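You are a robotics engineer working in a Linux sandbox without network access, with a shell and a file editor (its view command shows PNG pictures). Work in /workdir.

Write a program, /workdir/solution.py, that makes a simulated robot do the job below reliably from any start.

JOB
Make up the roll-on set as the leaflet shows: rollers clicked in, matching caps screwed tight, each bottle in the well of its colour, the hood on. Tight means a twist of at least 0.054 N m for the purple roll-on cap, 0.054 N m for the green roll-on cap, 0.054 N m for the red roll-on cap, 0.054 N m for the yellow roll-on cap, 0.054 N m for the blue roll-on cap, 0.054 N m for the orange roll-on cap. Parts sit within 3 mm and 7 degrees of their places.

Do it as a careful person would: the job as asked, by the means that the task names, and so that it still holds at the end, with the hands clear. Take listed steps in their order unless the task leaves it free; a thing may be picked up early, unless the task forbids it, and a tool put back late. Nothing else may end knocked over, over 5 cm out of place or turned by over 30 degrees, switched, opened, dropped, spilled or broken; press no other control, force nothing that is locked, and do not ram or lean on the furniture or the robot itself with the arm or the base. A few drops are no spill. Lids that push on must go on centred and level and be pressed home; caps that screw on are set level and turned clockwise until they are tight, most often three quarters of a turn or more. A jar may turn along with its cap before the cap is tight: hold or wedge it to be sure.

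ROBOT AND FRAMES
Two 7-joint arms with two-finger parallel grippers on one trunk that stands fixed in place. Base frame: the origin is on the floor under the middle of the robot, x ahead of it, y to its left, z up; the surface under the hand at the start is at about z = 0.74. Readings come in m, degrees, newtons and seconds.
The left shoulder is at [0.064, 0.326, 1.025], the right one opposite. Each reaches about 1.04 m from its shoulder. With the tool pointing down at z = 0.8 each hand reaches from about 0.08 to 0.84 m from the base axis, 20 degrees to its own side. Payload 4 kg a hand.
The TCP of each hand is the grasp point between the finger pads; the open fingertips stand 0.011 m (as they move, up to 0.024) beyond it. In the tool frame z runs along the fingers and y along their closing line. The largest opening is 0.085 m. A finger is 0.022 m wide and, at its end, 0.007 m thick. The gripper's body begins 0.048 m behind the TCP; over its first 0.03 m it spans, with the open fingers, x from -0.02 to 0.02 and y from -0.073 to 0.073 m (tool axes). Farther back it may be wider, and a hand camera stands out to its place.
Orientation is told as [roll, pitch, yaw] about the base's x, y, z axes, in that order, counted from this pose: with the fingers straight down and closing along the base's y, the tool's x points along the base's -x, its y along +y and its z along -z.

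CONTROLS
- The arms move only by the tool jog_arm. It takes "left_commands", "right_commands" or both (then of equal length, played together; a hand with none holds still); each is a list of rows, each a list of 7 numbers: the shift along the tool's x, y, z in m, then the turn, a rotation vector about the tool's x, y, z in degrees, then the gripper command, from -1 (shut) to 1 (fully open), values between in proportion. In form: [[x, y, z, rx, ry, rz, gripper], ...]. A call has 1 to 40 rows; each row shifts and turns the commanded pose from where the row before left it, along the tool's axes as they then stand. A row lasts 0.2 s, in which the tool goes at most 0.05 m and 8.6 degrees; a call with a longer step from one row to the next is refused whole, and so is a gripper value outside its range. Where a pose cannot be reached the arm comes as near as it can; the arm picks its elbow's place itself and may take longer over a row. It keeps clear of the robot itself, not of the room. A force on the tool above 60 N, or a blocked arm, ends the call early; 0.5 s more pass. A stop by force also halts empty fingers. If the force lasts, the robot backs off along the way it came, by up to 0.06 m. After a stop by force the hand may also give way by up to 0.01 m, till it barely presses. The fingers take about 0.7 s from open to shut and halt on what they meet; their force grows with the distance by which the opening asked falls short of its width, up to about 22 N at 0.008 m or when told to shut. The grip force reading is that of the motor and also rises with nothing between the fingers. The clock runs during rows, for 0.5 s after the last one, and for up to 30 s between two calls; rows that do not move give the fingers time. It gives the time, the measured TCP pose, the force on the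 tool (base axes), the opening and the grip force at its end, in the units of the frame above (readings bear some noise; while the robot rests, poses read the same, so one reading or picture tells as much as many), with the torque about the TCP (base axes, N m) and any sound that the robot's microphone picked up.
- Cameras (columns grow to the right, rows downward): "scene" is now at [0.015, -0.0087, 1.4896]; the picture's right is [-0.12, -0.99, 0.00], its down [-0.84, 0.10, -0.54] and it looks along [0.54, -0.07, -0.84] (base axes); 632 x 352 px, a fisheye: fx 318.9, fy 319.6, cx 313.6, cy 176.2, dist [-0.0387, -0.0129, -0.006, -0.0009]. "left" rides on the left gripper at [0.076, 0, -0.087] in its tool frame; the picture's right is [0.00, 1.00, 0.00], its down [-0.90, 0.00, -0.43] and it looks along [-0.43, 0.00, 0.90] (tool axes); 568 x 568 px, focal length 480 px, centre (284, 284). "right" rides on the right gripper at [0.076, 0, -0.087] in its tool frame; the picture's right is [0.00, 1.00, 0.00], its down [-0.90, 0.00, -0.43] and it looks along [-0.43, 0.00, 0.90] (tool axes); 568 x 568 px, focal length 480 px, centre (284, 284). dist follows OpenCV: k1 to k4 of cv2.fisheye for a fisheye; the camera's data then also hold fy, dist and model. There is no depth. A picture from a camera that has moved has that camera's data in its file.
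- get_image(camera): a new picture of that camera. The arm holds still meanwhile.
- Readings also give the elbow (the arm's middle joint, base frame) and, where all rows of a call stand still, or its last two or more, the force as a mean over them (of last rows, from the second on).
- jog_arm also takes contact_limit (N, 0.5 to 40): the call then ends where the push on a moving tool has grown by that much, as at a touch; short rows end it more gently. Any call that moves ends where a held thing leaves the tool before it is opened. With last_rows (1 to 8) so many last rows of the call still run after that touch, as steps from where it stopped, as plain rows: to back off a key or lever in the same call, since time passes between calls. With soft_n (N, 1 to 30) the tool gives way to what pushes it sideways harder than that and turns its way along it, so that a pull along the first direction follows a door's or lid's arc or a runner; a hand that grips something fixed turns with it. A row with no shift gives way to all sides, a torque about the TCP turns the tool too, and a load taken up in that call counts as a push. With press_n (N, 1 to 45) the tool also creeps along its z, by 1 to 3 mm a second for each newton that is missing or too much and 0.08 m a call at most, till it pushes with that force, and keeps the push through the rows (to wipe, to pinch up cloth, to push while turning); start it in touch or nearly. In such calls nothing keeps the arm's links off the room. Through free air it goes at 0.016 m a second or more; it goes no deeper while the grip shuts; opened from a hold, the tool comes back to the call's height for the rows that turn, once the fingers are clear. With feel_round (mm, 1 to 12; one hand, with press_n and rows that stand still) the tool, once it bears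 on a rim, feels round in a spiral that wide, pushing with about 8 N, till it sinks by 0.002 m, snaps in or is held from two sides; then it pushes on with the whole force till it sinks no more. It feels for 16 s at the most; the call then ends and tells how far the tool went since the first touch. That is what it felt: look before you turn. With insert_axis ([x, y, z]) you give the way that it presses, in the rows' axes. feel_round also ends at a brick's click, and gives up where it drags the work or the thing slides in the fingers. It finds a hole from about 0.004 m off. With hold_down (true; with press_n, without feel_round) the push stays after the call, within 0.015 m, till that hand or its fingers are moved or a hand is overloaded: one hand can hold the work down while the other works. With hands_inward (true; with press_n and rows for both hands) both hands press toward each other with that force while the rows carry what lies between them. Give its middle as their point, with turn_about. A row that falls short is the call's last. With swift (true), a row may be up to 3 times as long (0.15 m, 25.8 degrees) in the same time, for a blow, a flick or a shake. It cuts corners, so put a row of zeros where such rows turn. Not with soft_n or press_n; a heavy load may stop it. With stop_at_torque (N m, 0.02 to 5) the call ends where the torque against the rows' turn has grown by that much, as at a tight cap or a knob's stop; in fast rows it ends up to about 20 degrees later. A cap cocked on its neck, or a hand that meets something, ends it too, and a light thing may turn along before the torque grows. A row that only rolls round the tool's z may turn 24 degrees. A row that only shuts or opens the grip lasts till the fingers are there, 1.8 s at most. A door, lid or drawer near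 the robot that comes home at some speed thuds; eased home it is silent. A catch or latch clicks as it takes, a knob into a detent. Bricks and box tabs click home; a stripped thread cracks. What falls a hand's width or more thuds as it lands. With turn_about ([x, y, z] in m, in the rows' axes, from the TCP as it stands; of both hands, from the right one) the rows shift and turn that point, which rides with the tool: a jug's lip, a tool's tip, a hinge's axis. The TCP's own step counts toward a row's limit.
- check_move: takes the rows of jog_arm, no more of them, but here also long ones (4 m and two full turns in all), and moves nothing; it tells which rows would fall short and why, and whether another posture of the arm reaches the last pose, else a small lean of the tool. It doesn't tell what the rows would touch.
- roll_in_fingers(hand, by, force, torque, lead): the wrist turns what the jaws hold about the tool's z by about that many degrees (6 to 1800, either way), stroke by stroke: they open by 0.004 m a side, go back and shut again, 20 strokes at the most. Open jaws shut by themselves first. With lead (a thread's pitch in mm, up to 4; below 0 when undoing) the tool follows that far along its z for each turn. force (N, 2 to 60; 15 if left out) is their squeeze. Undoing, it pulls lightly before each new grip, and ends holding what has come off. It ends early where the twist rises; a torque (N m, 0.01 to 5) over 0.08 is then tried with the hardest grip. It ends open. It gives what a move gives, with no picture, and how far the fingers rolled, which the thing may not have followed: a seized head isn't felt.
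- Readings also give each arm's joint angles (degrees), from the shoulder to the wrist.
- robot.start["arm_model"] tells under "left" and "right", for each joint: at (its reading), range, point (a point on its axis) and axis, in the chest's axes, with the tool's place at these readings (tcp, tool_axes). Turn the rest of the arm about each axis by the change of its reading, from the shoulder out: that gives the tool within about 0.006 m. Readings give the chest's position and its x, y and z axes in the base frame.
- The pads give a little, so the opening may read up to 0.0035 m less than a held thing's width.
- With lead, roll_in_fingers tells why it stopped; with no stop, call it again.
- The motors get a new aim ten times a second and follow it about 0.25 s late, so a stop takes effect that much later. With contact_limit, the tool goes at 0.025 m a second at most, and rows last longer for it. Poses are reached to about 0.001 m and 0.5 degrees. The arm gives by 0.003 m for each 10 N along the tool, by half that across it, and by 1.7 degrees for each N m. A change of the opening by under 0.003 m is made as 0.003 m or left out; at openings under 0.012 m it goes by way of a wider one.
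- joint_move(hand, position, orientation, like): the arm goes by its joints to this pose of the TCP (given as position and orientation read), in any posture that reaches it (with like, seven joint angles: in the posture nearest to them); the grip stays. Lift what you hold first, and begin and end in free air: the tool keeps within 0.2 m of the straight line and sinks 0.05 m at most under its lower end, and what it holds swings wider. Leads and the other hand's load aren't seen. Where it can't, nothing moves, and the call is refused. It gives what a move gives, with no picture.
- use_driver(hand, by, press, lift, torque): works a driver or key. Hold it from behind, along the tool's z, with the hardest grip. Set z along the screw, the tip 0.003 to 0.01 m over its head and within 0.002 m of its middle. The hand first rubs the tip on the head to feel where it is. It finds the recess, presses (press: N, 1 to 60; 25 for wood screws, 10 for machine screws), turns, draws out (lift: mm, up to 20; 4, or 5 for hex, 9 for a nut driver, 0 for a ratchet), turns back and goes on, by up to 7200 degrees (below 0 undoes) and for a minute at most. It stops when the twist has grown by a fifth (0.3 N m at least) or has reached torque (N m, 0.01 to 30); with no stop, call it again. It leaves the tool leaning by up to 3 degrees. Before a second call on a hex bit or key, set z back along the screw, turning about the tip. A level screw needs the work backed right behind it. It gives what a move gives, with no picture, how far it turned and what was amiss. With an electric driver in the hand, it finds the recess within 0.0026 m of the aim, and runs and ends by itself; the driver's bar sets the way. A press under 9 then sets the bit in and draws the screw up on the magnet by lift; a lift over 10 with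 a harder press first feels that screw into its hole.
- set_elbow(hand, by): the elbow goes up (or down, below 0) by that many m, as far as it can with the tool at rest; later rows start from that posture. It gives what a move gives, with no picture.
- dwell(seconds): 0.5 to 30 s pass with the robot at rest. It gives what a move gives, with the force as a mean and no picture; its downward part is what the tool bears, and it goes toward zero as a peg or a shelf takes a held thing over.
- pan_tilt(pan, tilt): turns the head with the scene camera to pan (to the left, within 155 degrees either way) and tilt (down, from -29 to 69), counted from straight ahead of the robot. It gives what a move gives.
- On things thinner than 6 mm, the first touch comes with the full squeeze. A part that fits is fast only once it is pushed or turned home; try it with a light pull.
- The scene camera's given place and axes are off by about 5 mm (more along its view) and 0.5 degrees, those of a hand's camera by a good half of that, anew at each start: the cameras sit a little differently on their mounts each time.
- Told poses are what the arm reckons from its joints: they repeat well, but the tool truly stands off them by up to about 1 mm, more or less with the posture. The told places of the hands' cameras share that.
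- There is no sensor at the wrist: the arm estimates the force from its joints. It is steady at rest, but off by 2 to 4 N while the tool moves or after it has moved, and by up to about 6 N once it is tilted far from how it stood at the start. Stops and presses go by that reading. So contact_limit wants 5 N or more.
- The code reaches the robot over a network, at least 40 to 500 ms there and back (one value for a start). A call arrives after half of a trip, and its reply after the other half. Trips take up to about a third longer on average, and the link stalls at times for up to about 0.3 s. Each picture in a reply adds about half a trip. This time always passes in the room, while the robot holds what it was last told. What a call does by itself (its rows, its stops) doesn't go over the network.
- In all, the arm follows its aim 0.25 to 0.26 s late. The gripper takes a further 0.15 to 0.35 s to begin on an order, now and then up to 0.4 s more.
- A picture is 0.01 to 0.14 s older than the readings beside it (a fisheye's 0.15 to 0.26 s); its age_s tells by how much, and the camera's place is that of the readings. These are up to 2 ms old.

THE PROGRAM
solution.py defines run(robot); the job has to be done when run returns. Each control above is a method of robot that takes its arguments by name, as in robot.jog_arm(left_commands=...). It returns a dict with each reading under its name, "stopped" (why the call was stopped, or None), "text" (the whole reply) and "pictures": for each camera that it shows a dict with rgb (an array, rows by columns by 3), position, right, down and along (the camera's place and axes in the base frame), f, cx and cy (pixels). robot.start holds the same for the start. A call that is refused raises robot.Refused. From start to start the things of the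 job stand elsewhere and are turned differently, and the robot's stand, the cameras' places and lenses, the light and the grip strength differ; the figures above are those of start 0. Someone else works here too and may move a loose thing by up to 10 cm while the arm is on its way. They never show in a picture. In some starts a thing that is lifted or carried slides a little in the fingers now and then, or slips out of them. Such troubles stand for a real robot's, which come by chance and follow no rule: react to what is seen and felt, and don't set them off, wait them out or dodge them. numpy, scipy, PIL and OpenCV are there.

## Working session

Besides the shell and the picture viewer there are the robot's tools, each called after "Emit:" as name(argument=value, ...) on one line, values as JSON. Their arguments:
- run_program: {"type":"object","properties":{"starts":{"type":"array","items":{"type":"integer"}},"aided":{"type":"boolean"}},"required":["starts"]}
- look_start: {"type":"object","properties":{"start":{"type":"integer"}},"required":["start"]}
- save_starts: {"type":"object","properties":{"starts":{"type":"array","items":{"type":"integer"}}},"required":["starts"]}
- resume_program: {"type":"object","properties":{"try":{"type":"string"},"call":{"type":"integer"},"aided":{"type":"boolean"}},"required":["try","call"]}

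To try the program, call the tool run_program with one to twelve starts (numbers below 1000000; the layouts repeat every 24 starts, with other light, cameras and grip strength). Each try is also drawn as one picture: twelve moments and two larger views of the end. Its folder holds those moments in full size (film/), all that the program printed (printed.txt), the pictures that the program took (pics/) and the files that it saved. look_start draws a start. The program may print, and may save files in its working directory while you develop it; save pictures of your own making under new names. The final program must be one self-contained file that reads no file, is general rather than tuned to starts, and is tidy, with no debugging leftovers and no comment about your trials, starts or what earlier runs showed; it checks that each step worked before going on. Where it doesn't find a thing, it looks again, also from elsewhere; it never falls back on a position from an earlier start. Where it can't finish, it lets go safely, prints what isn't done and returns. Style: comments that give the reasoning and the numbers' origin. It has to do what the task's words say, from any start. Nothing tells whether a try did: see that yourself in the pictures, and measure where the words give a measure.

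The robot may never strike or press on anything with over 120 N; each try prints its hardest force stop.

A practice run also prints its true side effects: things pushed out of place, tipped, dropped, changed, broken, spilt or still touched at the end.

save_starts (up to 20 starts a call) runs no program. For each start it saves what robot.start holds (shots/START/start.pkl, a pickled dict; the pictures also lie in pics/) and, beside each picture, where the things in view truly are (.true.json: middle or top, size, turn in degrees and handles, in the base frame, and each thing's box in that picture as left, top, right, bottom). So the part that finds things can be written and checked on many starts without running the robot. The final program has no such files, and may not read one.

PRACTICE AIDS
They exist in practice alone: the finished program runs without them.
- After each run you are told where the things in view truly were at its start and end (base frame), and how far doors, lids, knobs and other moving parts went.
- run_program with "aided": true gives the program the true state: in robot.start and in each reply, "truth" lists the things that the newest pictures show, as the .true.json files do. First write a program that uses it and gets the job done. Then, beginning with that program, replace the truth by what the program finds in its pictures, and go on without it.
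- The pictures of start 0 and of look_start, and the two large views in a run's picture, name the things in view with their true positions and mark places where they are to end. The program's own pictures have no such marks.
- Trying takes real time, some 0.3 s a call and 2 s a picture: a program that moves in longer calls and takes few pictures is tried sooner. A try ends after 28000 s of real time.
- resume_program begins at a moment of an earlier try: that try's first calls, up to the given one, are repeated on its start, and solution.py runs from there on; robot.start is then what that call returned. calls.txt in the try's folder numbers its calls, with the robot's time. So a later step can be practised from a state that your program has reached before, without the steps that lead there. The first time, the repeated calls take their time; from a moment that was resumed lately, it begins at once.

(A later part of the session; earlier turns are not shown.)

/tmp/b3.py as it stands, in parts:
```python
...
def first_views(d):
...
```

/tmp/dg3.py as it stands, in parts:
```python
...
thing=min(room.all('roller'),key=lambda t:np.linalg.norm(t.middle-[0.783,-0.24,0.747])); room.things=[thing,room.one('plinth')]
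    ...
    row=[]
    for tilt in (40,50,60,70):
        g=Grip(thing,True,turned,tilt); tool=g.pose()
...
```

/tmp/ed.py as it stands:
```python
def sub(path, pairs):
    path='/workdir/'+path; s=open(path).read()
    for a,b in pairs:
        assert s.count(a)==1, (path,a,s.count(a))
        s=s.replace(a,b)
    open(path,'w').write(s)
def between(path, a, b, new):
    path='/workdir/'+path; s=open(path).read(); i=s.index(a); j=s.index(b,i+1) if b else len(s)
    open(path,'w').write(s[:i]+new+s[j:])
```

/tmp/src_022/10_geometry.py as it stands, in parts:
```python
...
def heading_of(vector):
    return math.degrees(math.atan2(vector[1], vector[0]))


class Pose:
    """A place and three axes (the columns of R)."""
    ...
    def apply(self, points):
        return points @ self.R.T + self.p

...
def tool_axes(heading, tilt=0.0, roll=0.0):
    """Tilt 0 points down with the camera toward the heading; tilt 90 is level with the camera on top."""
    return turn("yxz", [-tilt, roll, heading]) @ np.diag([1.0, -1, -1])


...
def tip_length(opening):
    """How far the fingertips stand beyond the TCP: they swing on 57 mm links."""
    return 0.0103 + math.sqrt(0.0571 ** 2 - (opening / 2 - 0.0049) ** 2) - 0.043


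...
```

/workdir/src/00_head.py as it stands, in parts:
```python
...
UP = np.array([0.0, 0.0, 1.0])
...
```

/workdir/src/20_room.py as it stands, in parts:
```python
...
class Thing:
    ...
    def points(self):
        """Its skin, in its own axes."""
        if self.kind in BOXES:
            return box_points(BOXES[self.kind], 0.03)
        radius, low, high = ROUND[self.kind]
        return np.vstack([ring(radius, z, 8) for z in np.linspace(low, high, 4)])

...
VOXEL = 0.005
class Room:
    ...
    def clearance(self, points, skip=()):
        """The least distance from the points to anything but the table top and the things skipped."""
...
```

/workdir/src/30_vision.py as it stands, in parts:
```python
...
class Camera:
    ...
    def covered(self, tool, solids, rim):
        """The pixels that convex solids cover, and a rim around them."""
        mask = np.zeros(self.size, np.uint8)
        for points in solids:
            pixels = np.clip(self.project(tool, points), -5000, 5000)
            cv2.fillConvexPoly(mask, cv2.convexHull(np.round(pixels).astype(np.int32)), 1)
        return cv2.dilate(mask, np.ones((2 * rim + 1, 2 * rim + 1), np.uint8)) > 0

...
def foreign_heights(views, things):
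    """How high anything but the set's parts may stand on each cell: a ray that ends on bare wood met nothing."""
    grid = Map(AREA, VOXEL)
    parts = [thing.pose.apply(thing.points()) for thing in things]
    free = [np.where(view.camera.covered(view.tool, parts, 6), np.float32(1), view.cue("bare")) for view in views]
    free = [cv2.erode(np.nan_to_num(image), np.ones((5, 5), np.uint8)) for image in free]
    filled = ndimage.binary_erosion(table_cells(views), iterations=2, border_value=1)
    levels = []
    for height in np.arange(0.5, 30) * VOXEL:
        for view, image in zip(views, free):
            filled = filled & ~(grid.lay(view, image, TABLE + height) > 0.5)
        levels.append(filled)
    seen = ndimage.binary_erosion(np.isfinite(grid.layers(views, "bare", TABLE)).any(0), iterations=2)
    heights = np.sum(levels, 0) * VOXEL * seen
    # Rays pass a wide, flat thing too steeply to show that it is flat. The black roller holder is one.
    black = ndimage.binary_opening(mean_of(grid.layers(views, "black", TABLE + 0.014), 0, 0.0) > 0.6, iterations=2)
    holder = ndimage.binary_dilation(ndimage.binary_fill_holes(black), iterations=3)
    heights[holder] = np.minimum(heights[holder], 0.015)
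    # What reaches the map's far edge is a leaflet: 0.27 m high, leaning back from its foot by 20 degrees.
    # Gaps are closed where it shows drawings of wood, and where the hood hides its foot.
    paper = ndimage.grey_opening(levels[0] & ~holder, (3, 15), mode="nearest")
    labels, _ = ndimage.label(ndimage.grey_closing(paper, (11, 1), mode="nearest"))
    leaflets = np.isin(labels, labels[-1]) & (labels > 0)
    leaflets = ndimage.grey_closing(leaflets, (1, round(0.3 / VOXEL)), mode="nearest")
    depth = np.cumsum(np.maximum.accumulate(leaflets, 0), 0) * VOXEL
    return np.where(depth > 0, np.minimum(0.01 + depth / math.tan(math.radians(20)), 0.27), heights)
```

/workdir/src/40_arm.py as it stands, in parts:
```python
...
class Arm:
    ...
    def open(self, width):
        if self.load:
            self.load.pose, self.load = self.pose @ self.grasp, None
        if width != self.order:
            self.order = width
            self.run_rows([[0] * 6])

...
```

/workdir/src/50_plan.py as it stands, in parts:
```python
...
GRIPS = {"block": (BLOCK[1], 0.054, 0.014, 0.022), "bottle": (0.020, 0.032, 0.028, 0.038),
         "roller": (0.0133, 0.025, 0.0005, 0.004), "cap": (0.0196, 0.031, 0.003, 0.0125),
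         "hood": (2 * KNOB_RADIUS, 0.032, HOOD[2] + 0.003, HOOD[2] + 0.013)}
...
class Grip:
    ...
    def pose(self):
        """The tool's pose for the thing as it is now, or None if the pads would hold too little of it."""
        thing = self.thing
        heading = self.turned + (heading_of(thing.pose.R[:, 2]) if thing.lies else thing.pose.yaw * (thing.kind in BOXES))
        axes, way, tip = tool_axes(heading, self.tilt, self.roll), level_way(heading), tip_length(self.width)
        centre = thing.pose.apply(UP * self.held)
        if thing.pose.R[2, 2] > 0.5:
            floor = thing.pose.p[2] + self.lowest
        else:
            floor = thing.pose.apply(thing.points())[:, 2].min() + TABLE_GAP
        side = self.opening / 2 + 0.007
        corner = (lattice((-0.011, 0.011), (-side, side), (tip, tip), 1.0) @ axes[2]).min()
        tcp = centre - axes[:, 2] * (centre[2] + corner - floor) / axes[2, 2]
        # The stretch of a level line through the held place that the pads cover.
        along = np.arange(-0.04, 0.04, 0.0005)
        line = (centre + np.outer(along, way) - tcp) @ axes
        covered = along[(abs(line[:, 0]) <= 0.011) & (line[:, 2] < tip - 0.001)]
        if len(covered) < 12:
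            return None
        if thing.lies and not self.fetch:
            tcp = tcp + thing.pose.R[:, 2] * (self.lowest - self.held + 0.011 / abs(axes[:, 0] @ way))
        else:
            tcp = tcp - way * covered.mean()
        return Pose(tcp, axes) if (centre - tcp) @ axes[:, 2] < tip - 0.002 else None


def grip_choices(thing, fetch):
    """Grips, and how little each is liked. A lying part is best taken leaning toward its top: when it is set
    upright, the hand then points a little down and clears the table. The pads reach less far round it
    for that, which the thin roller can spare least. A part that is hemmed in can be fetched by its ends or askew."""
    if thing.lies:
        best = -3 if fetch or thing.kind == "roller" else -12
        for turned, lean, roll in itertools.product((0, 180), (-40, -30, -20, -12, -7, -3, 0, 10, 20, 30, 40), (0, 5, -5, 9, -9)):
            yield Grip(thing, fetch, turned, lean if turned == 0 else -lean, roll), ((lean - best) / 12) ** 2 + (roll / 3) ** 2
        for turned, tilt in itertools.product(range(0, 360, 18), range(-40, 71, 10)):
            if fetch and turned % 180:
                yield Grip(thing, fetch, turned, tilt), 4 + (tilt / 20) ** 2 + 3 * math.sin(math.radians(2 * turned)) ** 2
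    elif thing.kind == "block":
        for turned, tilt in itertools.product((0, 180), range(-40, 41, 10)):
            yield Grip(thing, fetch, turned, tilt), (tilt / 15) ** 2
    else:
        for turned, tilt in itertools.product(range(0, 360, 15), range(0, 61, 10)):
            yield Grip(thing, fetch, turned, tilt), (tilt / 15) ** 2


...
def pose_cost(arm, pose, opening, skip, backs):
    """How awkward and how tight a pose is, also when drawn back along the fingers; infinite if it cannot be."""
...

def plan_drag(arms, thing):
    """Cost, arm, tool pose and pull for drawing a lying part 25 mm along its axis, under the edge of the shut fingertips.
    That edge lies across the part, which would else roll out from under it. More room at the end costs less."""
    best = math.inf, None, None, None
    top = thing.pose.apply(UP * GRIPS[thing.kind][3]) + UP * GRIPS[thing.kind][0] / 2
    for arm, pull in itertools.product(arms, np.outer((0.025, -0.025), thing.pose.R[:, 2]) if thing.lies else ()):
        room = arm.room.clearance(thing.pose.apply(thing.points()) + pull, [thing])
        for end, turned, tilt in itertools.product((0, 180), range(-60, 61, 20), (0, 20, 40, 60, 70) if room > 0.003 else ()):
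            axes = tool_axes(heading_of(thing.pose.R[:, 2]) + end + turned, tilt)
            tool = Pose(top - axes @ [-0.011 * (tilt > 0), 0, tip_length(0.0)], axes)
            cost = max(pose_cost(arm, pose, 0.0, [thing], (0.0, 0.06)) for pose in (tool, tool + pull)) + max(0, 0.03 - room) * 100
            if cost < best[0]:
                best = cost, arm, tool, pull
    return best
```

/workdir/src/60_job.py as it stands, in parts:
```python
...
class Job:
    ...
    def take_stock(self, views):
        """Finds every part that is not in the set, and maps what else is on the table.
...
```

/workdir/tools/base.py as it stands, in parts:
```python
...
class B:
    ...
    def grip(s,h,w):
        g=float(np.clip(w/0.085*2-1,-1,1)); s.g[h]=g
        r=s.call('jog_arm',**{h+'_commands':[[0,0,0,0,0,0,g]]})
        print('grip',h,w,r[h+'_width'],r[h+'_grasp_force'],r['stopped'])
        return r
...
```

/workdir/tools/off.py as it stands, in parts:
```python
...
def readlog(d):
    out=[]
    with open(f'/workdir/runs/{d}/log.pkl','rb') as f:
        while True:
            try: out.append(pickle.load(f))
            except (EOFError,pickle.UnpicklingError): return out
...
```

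```bash
cd /workdir; cat > /tmp/e5.py <<'E'
exec(open('/tmp/ed.py').read())
J='src/60_job.py'; P='src/50_plan.py'
sub(P,[('''        else:
            tcp = tcp - way * covered.mean()
''','''        elif thing.lies and self.tilt >= 50:
            # Such a flat grip is one for a corner, so the fingertips go no further than they must.
            tcp = tcp - way * (covered.max() - 0.0035)
        else:
            tcp = tcp - way * covered.mean()
''')])
between(P,'def plan_drag(arms, thing):',None,'''def plan_drag(arms, thing):
    """Cost, arm, tool pose and pull for drawing a lying part along its axis to where a grip gets at it.
    It goes under the edge of the shut fingertips. That edge lies across the part, which would else roll out."""
    best = math.inf, None, None, None
    top = thing.pose.apply(UP * GRIPS[thing.kind][3]) + UP * GRIPS[thing.kind][0] / 2
    grips = [(grip.pose(), grip.opening) for grip, _ in grip_choices(thing, True)]
    for arm, pull in itertools.product(arms, np.outer((0.025, -0.025, 0.05, -0.05), thing.pose.R[:, 2]) if thing.lies else ()):
        if min(arm.room.clearance(thing.pose.apply(thing.points()) + pull * share, [thing]) for share in (0.5, 1)) < 0.003:
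            continue
        taking = min(pose_cost(arm, tool + pull, opening, [thing], (0.0, 0.025, 0.06)) for tool, opening in grips if tool)
        for end, turned, tilt in itertools.product((0, 180), range(-60, 61, 20), (0, 20, 40, 60, 70)):
            axes = tool_axes(heading_of(thing.pose.R[:, 2]) + end + turned, tilt)
            tool = Pose(top - axes @ [-0.011 * (tilt > 0), 0, tip_length(0.0)], axes)
            cost = taking + max(pose_cost(arm, pose, 0.0, [thing], (0.0, 0.06)) for pose in (tool, tool + pull))
            if cost < best[0]:
                best = cost, arm, tool, pull
    return best
''')
E
python /tmp/e5.py;  export OMP_NUM_THREADS=1; python /tmp/dg3.py | tail -20; python tools/fake.py 0 | cut -c1-330
```

```text
[ 0.783  -0.2365  0.7467] (inf, None)
72     -2/-2/-2 inf     -2/-2/-2 inf     -2/-2/-0 inf      -2/-2/1 inf
90     -2/-2/-2 inf     -2/-1/-2 inf      -2/1/-2 inf      -2/3/-2 inf
108      -2/3/-2 inf      -2/5/-2 inf      -2/7/-2 inf      -2/9/-2 inf
aside inf
[ 0.7848 -0.2115  0.7467] (inf, None)
72       4/-2/1 inf      6/-2/14 inf       8/-2/7 inf      10/-2/1 inf
90     -2/-2/-2 inf     -0/-2/-1 inf       2/-1/5 inf        4/1/2 inf
108      -2/1/-2 inf      -2/3/-2 inf      -2/5/-2 inf      -2/7/-2 inf
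aside inf
[ 0.7866 -0.1866  0.7467] (inf, None)
72      2/-2/18 inf      4/-2/25 inf      6/-2/12 inf       8/-2/5 inf
90     -2/-2/14 inf     -2/-2/15 inf      -0/-2/7 inf       2/-1/6 inf
108     -2/-1/-1 inf      -2/1/-1 inf      -2/3/-2 inf      -2/5/-2 inf
aside inf
[ 0.7884 -0.1617  0.7467] (inf, None)
72      0/-2/19 inf      2/-2/27 inf      4/-2/14 inf       6/-2/9 inf
90     -2/-2/31 inf     -2/-2/23 inf      -2/-2/3 inf       0/-2/7 inf
108     -2/-2/23 inf     -2/-0/22 inf       -2/1/4 inf       -2/4/6 inf
aside inf
0 set(0.64,0.03) FAIL 79s 754 aside: roller>DRAG DRAG DRAG DRAG DRAG DRAG  worst 4.2 fit roller blue | arms 0.210 fit roller purple  ['fit roller orange: no hand can bring the roller to its place']
```

```bash
cd /workdir; cat > /tmp/e6.py <<'E'
exec(open('/tmp/ed.py').read())
sub('src/30_vision.py',[('''    return np.where(depth > 0, np.minimum(0.01 + depth / math.tan(math.radians(20)), 0.27), heights)''',
'''    # Reckoning with 18 degrees leaves a margin that grows with the height.
    return np.where(depth > 0, np.minimum((depth - VOXEL / 2) / math.tan(math.radians(18)), 0.27), heights)''')])
E
python /tmp/e6.py; cat > /tmp/mkroom.py <<'E'
exec(open('/tmp/b3.py').read().split("if __name__")[0])
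for d in sys.argv[1:]:
    job,V=first_views(d); job.take_stock(V); r=job.room
    pickle.dump(([(t.kind,t.colour,t.pose.p,t.pose.R) for t in r.things],r.foreign,r.table,readlog(d)[0][2]),open('/tmp/room%d.pkl'%(int(d.split('start')[1])%24),'wb'))
E
export OMP_NUM_THREADS=1; python /tmp/mkroom.py 021_start0;  python /tmp/dg3.py | tail -20; python tools/fake.py 0 | cut -c1-330
```

```text
[ 0.7836 -0.2395  0.7467] (inf, None)
72      -2/1/-2 inf      -2/3/-2 inf      -2/4/-1 inf       -2/6/4 inf
90      -2/6/-2 inf      -2/8/-2 inf      -2/9/-2 inf     -2/11/-2 inf
108      -2/8/-2 inf     -2/10/-2 inf     -2/12/-2 inf     -2/14/-2 inf
aside inf
[ 0.7846 -0.2145  0.7467] (inf, None)
72       9/-2/3 inf     12/-1/15 inf     14/-2/18 inf      17/-2/6 inf
90      6/-1/-2 inf       7/-2/2 inf       7/-0/7 inf        8/2/6 inf
108      -2/2/-2 inf      -2/4/-2 inf      -2/6/-2 inf      -2/8/-2 inf
aside inf
[ 0.7856 -0.1895  0.7467] (inf, None)
72       5/-2/6 inf      6/-2/20 inf      7/-2/27 inf      9/-2/10 inf
90     -1/-1/15 inf     -1/-2/16 inf      0/-1/18 inf        3/1/6 inf
108       -2/1/2 inf      -1/3/-0 inf      -1/5/-2 inf      -2/7/-2 inf
aside inf
[ 0.7866 -0.1645  0.7467] (np.float64(21.200015465752422), array([ 0.002,  0.05 , -0.   ]))
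72      1/-2/11 inf      4/-2/26 inf      5/-2/28 inf      7/-1/17 inf
90     -1/-2/14 inf     -2/-2/29 inf     -1/-2/21 inf        2/1/7 inf
108      -2/4/14 inf      -2/4/23 inf      -2/5/21 inf       -2/7/6 inf
aside inf
0 set(0.63,0.03) FAIL 65s 763 aside: roller>DRAG DRAG DRAG DRAG DRAG DRAG  worst 4.2 fit roller blue | arms 0.208 fit roller purple  ['fit roller orange: no hand can bring the roller to its place']
```

```bash
cd /workdir; cat > /tmp/e6.py <<'E'
exec(open('/tmp/ed.py').read())
sub('src/30_vision.py',[('''    # Reckoning with 18 degrees leaves a margin that grows with the height.
    return np.where(depth > 0, np.minimum((depth - VOXEL / 2) / math.tan(math.radians(18)), 0.27), heights)''',
'''    # Its first cell is the blur of its foot. Reckoning with 18 degrees leaves a margin that grows with the height.
    return np.where(depth > 0, np.clip((depth - 1.5 * VOXEL) / math.tan(math.radians(18)), 0, 0.27), heights)''')])
sub('src/50_plan.py',[('itertools.product(range(0, 360, 18), range(-40, 71, 10))','itertools.product(range(0, 360, 18), (*range(-40, 61, 10), 66))')])
E
python /tmp/e6.py; sed -i 's/(40,50,60,70)/(40,50,60,66)/' /tmp/dg3.py; export OMP_NUM_THREADS=1; python /tmp/mkroom.py 021_start0;  python /tmp/dg3.py | tail -20; python tools/fake.py 0 | cut -c1-330
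```

```text
[ 0.7836 -0.2395  0.7467] (np.float64(13.371073255476464), array([ 0.001,  0.025, -0.   ]))
72      -2/1/-2 inf       -2/7/1 inf       -2/8/4 inf      -2/10/8 inf
90      -2/9/-2 inf     -2/10/-2 inf     -2/11/-2 inf     -2/11/-2 inf
108      -2/8/-2 inf     -2/10/-2 inf     -2/12/-2 inf     -2/13/-2 inf
aside 29.17113694805499
[ 0.7846 -0.2145  0.7467] (np.float64(11.168410856141534), array([-0.001, -0.025,  0.   ]))
72       9/-2/3 inf     12/-1/16 inf     14/-2/19 inf     16/-2/14 inf
90      7/-1/-2 inf       7/-2/4 inf       7/-0/8 inf         7/1/8 13
108      -2/2/-2 inf      -2/4/-2 inf      -2/6/-2 inf      -2/7/-2 inf
aside 27.82180816457438
[ 0.7856 -0.1895  0.7467] (np.float64(15.340443136519967), array([ 0.002,  0.05 , -0.   ]))
72       5/-2/6 inf      6/-2/20 inf      7/-2/27 inf      8/-2/18 inf
90     -1/-1/15 inf     -1/-2/17 inf      0/-1/21 inf       2/0/15 inf
108       -2/1/2 inf       -1/3/1 inf      -1/5/-0 inf      -2/6/-2 inf
aside inf
[ 0.7866 -0.1645  0.7467] (np.float64(19.8840589594662), array([ 0.002,  0.05 , -0.   ]))
72      1/-2/11 inf      4/-2/26 inf      5/-2/28 inf      7/-2/22 inf
90     -1/-2/14 inf     -2/-2/29 inf     -1/-2/21 inf      1/-0/15 inf
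108      -2/4/14 inf      -2/4/24 inf      -2/5/23 inf      -2/6/16 inf
aside inf
0 set(0.63,0.03) OK 56s 1044 aside: roller>roller> worst 33.2 fit roller orange | arms 0.028 tighten blue  
```

```bash
cd /workdir; ls; wc -l src/*.py; cat tools/mk.sh; free -m
```

```text
__pycache__
pics
runs
shots
solution.py
src
start0
tools
    44 src/00_head.py
   213 src/10_geometry.py
   106 src/20_room.py
   540 src/30_vision.py
   317 src/40_arm.py
   172 src/50_plan.py
   584 src/60_job.py
  1976 total
#!/bin/bash
cd /workdir; cat src/*.py tools/dev.py > solution.py; python -m py_compile solution.py && echo built; date
               total        used        free      shared  buff/cache   available
Mem:            3984         350        3254          13         607        3634
Swap:              0           0           0
```

```bash
cd /workdir; cat src/00_head.py src/10_geometry.py src/20_room.py
```

```text
"""Makes up the roll-on set in the leaflet's order: block, bottles, rollers, caps, hood.

Lengths are in m and angles in degrees. The sizes of the kit's parts were measured in
pictures and between the fingers; their places are always found with the hand cameras.
"""
import collections
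import functools
import itertools
import math

import cv2
import numpy as np
from scipy import ndimage
from scipy.spatial import cKDTree
from scipy.spatial.transform import Rotation

TABLE = 0.74
UP = np.array([0.0, 0.0, 1.0])
FULL_OPENING = 0.085

# Length, width and height of the kit's three boxes. The hood's height is without its knob.
PLINTH = (0.236, 0.060, 0.014)
BLOCK = (0.216, 0.038, 0.030)
HOOD = (0.224, 0.046, 0.090)
RECESS_DEPTH = 0.007
KNOB_RADIUS, KNOB_HEIGHT = 0.009, 0.018
WELL_STEPS = (np.arange(6) - 2.5) * 0.035
WELL_RADIUS, WELL_DEPTH = 0.0115, 0.020

# Heights in the made-up set.
BLOCK_SEAT = TABLE + PLINTH[2] - RECESS_DEPTH
BLOCK_TOP = BLOCK_SEAT + BLOCK[2]
BOTTLE_SEAT = BLOCK_TOP - WELL_DEPTH
BOTTLE_HEIGHT = 0.062
NECK_TOP = BOTTLE_SEAT + BOTTLE_HEIGHT
HOOD_SEAT = TABLE + PLINTH[2]

COLOURS = ("purple", "green", "red", "yellow", "blue", "orange")


class Trouble(Exception):
    """A step did not work; the message says how."""


# ---------------------------------------------------------------- geometry

def turn(axis, degrees):
    return Rotation.from_euler(axis, degrees, degrees=True).as_matrix()


def wrap(degrees):
    return (degrees + 180) % 360 - 180


def level_way(heading):
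    return np.array([math.cos(math.radians(heading)), math.sin(math.radians(heading)), 0.0])


def heading_of(vector):
    return math.degrees(math.atan2(vector[1], vector[0]))


class Pose:
    """A place and three axes (the columns of R)."""

    def __init__(self, p, R=np.eye(3)):
        self.p = np.array(p, float)
        self.R = R

    def __matmul__(self, other):
        return Pose(self.p + self.R @ other.p, self.R @ other.R)

    def __add__(self, shift):
        return Pose(self.p + shift, self.R)

    def inverse(self):
        return Pose(-self.R.T @ self.p, self.R.T)

    def apply(self, points):
        return points @ self.R.T + self.p

    @property
    def yaw(self):
        return heading_of(self.R[:, 0])


def standing(x, y, z, yaw=0.0):
    return Pose([x, y, z], turn("z", yaw))


def lying(x, y, z, heading):
    """A round part on its side; its own z, which is up in the set, points along the heading."""
    return Pose([x, y, z], turn("z", heading) @ turn("y", 90))


def level_motion(before, after):
    """The shift and turn on the table that take one pose to another."""
    R = turn("z", heading_of((after.R @ before.R.T)[:, 0]))
    return Pose((after.p - R @ before.p) * [1, 1, 0], R)


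def tool_axes(heading, tilt=0.0, roll=0.0):
    """Tilt 0 points down with the camera toward the heading; tilt 90 is level with the camera on top."""
    return turn("yxz", [-tilt, roll, heading]) @ np.diag([1.0, -1, -1])


# The robot counts its angles from this pose of the tool.
TOOL_ZERO = np.diag([-1.0, 1, -1])
# A frame for the tool in which its closing line is upright: what slides between the pads moves level in it.
SLIDING = Pose([0, 0, 0], turn("x", 90))


def axes_from_angles(angles):
    return turn("xyz", angles) @ TOOL_ZERO


def angles_from_axes(R):
    """Roll, pitch and yaw; roll is worked out last, so a level tool (pitch 90) is no special case."""
    M = R @ TOOL_ZERO
    yaw = heading_of(M[:, 0])
    pitch = math.degrees(math.atan2(-M[2, 0], math.hypot(M[0, 0], M[1, 0])))
    rest = (turn("z", yaw) @ turn("y", pitch)).T @ M
    return [math.degrees(math.atan2(rest[2, 1], rest[1, 1])), pitch, yaw]


def ring(radius, height=0.0, count=32):
    a = np.linspace(0, 2 * np.pi, count, endpoint=False)
    return np.c_[radius * np.cos(a), radius * np.sin(a), np.full(count, height)]


def lathe(*profile):
    """Points on a round solid, from (height, radius) pairs in mm."""
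    return np.vstack([ring(r / 1000, h / 1000) for h, r in profile])


def lattice(xs, ys, zs, pitch):
    """Points that fill a box, its corners included."""
    ticks = [np.linspace(a, b, int(math.ceil(abs(b - a) / pitch)) + 1) for a, b in (xs, ys, zs)]
    return np.array(list(itertools.product(*ticks)))


def box_points(size, pitch=1.0):
    return lattice((-size[0] / 2, size[0] / 2), (-size[1] / 2, size[1] / 2), (0, size[2]), pitch)


class Chain:
    """An arm as shoulder, elbow and wrist. That is within a centimetre of the real one:
    enough to choose postures and to check paths."""

    def __init__(self, start, name):
        model = start["arm_model"][name]
        point, axis, tcp = np.array(model["point"]), np.array(model["axis"]), np.array(model["tcp"])
        self.shoulder = np.array(start["chest position"]) + [point[0, 0], point[0, 1], point[1, 2]]
        links = np.array([UP, point[3] - point[1], point[5] - point[3], tcp - point[5]])
        self.upper, self.fore, self.hand = np.linalg.norm(links[1:], axis=1)
        self.sign = np.ones(7)
        self.sign[::2] = np.sign((links * axis[::2]).sum(1))
        self.limit = np.array(model["range"])[:, 1]
        # 3 mm short of straight leaves the elbow bent by 10 degrees.
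        self.reach = self.upper + self.fore - 0.003

    def forward(self, joints):
        """Elbows, wrists, TCPs and tool axes for rows of joint angles."""
        a = np.atleast_2d(joints) * self.sign
        first = turn("ZY", a[:, :2])
        second = first @ turn("ZY", a[:, 2:4])
        third = second @ turn("ZYZ", a[:, 4:])
        elbow = self.shoulder + self.upper * first[:, :, 2]
        wrist = elbow + self.fore * second[:, :, 2]
        return elbow, wrist, wrist + self.hand * third[:, :, 2], third * [-1, -1, 1]

    def stretch(self, pose):
        return np.linalg.norm(pose.p - self.hand * pose.R[:, 2] - self.shoulder)

    def postures(self, pose):
        """All joint angles within range that give the pose, with the elbow above the arm's line and off the trunk."""
        span = self.stretch(pose)
        if not 0.27 < span < self.reach:
            return np.zeros((0, 7))
        wrist = pose.p - self.hand * pose.R[:, 2]
        line = (wrist - self.shoulder) / span
        rise = UP - line * line[2]
        rise /= np.linalg.norm(rise)
        foot = (self.upper ** 2 - self.fore ** 2 + span ** 2) / (2 * span)
        swivel = np.radians(np.arange(-60, 61, 2.0))[:, None]
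        elbow = self.shoulder + foot * line + math.sqrt(self.upper ** 2 - foot ** 2) * (
            np.cos(swivel) * rise + np.sin(swivel) * np.cross(line, rise))
        upper, fore = (elbow - self.shoulder) / self.upper, (wrist - elbow) / self.fore
        hinge = np.cross(upper, fore)
        hinge /= np.linalg.norm(hinge, axis=1)[:, None]
        a1 = np.arctan2(upper[:, 1], upper[:, 0])
        across = np.c_[-np.sin(a1), np.cos(a1), 0 * a1]
        a3 = np.arctan2((np.cross(across, hinge) * upper).sum(1), (across * hinge).sum(1))
        arm = np.c_[a1, np.arccos(upper[:, 2]), a3, np.arccos((upper * fore).sum(1))]
        M = np.stack([np.cross(hinge, fore), hinge, fore], 1) @ (pose.R * [-1, -1, 1])
        hand = np.c_[np.arctan2(M[:, 1, 2], M[:, 0, 2]), np.arccos(np.clip(M[:, 2, 2], -1, 1)),
                     np.arctan2(M[:, 2, 1], -M[:, 2, 0])]
        flipped = hand * [1, -1, 1] + [np.pi, 0, np.pi]
        joints = wrap(np.degrees(np.r_[np.c_[arm, hand], np.c_[arm, flipped]]) * self.sign)
        clear = np.tile(self.off_trunk(elbow, wrist, pose.p) > 0.015, 2)
        return joints[clear & (abs(joints) < self.limit - 4).all(1)]

    @staticmethod
    def off_trunk(elbow, wrist, tcp):
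        """How far the forearm and the hand keep outside a column that takes in the trunk and the head."""
        limbs = np.array(np.broadcast_arrays(elbow, (elbow + wrist) / 2, wrist, (wrist + tcp) / 2, tcp))
        return np.hypot(limbs[..., 0] + 0.07, limbs[..., 1]).min(0) - 0.135

    def strain(self, joints):
        """How awkward postures are: elbow swung out, forearm twisted, joints near their ends."""
        near_end = np.maximum(0, 18 - (self.limit - abs(joints)))
        return ((joints[..., 2] / 50) ** 2 + (joints[..., 4] / 80) ** 2 + (near_end ** 2).sum(-1) / 50
                + np.maximum(0, 25 - joints[..., 3]) ** 2 / 100)

    def posture(self, pose, near=None):
        """The easiest posture for the pose, or the one nearest to given angles; None if there is none."""
        joints = self.postures(pose)
        if not len(joints):
            return None
        cost = self.strain(joints) if near is None else ((joints - near) ** 2).sum(1)
        return joints[cost.argmin()]

    def within_reach(self, pose):
        """The pose, leaned toward the shoulder about the TCP as far as the reach asks for."""
        axis = np.cross(pose.R[:, 2], pose.p - self.shoulder)
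        axis /= np.linalg.norm(axis)
        for lean in range(60):
            leaned = Pose(pose.p, Rotation.from_rotvec(axis * lean, degrees=True).as_matrix() @ pose.R)
            if self.stretch(leaned) < self.reach - 0.002:
                break
        return leaned


def tip_length(opening):
    """How far the fingertips stand beyond the TCP: they swing on 57 mm links."""
    return 0.0103 + math.sqrt(0.0571 ** 2 - (opening / 2 - 0.0049) ** 2) - 0.043


def finger_boxes(opening):
    """(x, y, z) ranges, in tool axes, of the tip, root and links of both fingers."""
    tip, half = tip_length(opening), opening / 2
    boxes = [((-0.011, 0.011), (half, half + 0.008), (tip - 0.018, tip)),
             ((-0.0125, 0.0125), (half, half + 0.014), (tip - 0.04, tip - 0.018)),
             ((-0.019, 0.019), (half, half + 0.032), (tip - 0.065, tip - 0.04)),
             ((-0.02, 0.02), (0.0, max(0.064, half + 0.032)), (-0.09, -0.05))]
    return boxes + [(x, (-y[1], -y[0]), z) for x, y, z in boxes]


@functools.lru_cache(64)
def hand_points(opening):
    """The hand from fingertips to wrist joint, with the camera's housing."""
    fingers = [lattice(*box, 0.008 if box[2][1] > -0.005 else 0.016) for box in finger_boxes(opening)]
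    body = [ring(0.04 if z > -0.14 else 0.047, z, 12) for z in np.arange(-0.085, -0.35, -0.03)]
    camera = lattice((0.045, 0.095), (-0.047, 0.047), (-0.12, -0.075), 0.025)
    return np.vstack(fingers + body + [camera])


# ---------------------------------------------------------------- what stands on the table

# Round parts: radius, and the ends along their own z. A bottle's origin is its bottom,
# a roller's the shoulder that seats on the neck, a cap's its open end.
ROUND = {"bottle": (0.010, 0.0, BOTTLE_HEIGHT), "roller": (0.00665, -0.007, 0.012), "cap": (0.0098, 0.0, 0.025)}
BOXES = {"plinth": PLINTH, "block": BLOCK, "hood": HOOD}


class Thing:
    """A part of the set. A box has its origin in the middle of its bottom and x along its length."""

    def __init__(self, kind, pose, colour=None):
        self.kind, self.pose, self.colour = kind, pose, colour
        # How surely it is known which way round the part lies.
        self.lead = 0.0
        # Fitted: in its place in the set. Fast: clicked in or screwed tight.
        self.fitted = self.fast = False
        # For a cap: how far it is screwed down, and whether it has jammed on the way.
        self.sunk, self.cocked = 0.0, False

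    def __str__(self):
        return f"{self.colour} {self.kind}" if self.colour else self.kind

    @property
    def middle(self):
        low, high = ROUND[self.kind][1:] if self.kind in ROUND else (0, BOXES[self.kind][2])
        return self.pose.p + self.pose.R[:, 2] * (low + high) / 2

    @property
    def lies(self):
        return abs(self.pose.R[2, 2]) < 0.5

    def points(self):
        """Its skin, in its own axes."""
        if self.kind in BOXES:
            return box_points(BOXES[self.kind], 0.03)
        radius, low, high = ROUND[self.kind]
        return np.vstack([ring(radius, z, 8) for z in np.linspace(low, high, 4)])

    def distance(self, points):
        own = self.pose.inverse().apply(points)
        if self.kind in ROUND:
            radius, low, high = ROUND[self.kind]
            out = np.c_[np.hypot(own[:, 0], own[:, 1]) - radius, np.maximum(low - own[:, 2], own[:, 2] - high)]
        else:
            half = np.array(BOXES[self.kind]) / 2
            out = abs(own - half * UP) - half
        gap = np.linalg.norm(np.maximum(out, 0), axis=1) + np.minimum(out.max(1), 0)
        if self.kind == "hood":
            knob = np.linalg.norm(own - UP * (HOOD[2] + KNOB_HEIGHT / 2), axis=1) - KNOB_HEIGHT * 0.8
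            gap = np.minimum(gap, knob)
        return gap


# The part of the table that is searched and mapped: x range, y range.
AREA = ((0.22, 0.96), (-0.66, 0.54))
VOXEL = 0.005


class Room:
    """The set's parts, and the distance to everything else: leaflets, holders, other kits."""

    def __init__(self):
        self.things = []
        self.foreign = None
        self.table = None

    def all(self, kind, colour=None):
        return [t for t in self.things if t.kind == kind and colour in (None, t.colour)]

    def one(self, kind, colour=None):
        return next(iter(self.all(kind, colour)), None)

    def fitted(self, kind, colour=None):
        return next((t for t in self.all(kind, colour) if t.fitted), None)

    def move_set(self, motion):
        for thing in self.things:
            if thing.fitted:
                thing.pose = motion @ thing.pose

    def on_table(self, points):
        cells = (points[:, :2] - [AREA[0][0], AREA[1][0]]) / VOXEL
        return ndimage.map_coordinates(self.table.astype(np.uint8), cells.T, order=0).all()

    def set_heights(self, heights):
        """Takes a map of the foreign things' heights over the table, one cell a voxel."""
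        filled = heights[:, :, None] > (np.arange(80) + 0.5) * VOXEL
        self.foreign = ndimage.distance_transform_edt(~filled).astype(np.float32) * VOXEL - VOXEL / 2

    def clearance(self, points, skip=()):
        """The least distance from the points to anything but the table top and the things skipped."""
        least = 0.2
        if self.foreign is not None:
            cells = (points - [AREA[0][0], AREA[1][0], TABLE + VOXEL / 2]) / VOXEL
            least = min(least, ndimage.map_coordinates(self.foreign, cells.T, order=1, mode="nearest").min())
        low = points[points[:, 2] < TABLE + 0.2]
        if len(low):
            corners = low.min(0), low.max(0)
            for thing in self.things:
                away = np.linalg.norm(thing.middle - np.clip(thing.middle, *corners))
                if thing not in skip and away - (0.04 if thing.kind in ROUND else 0.13) < least:
                    least = min(least, thing.distance(low).min())
        return least
```

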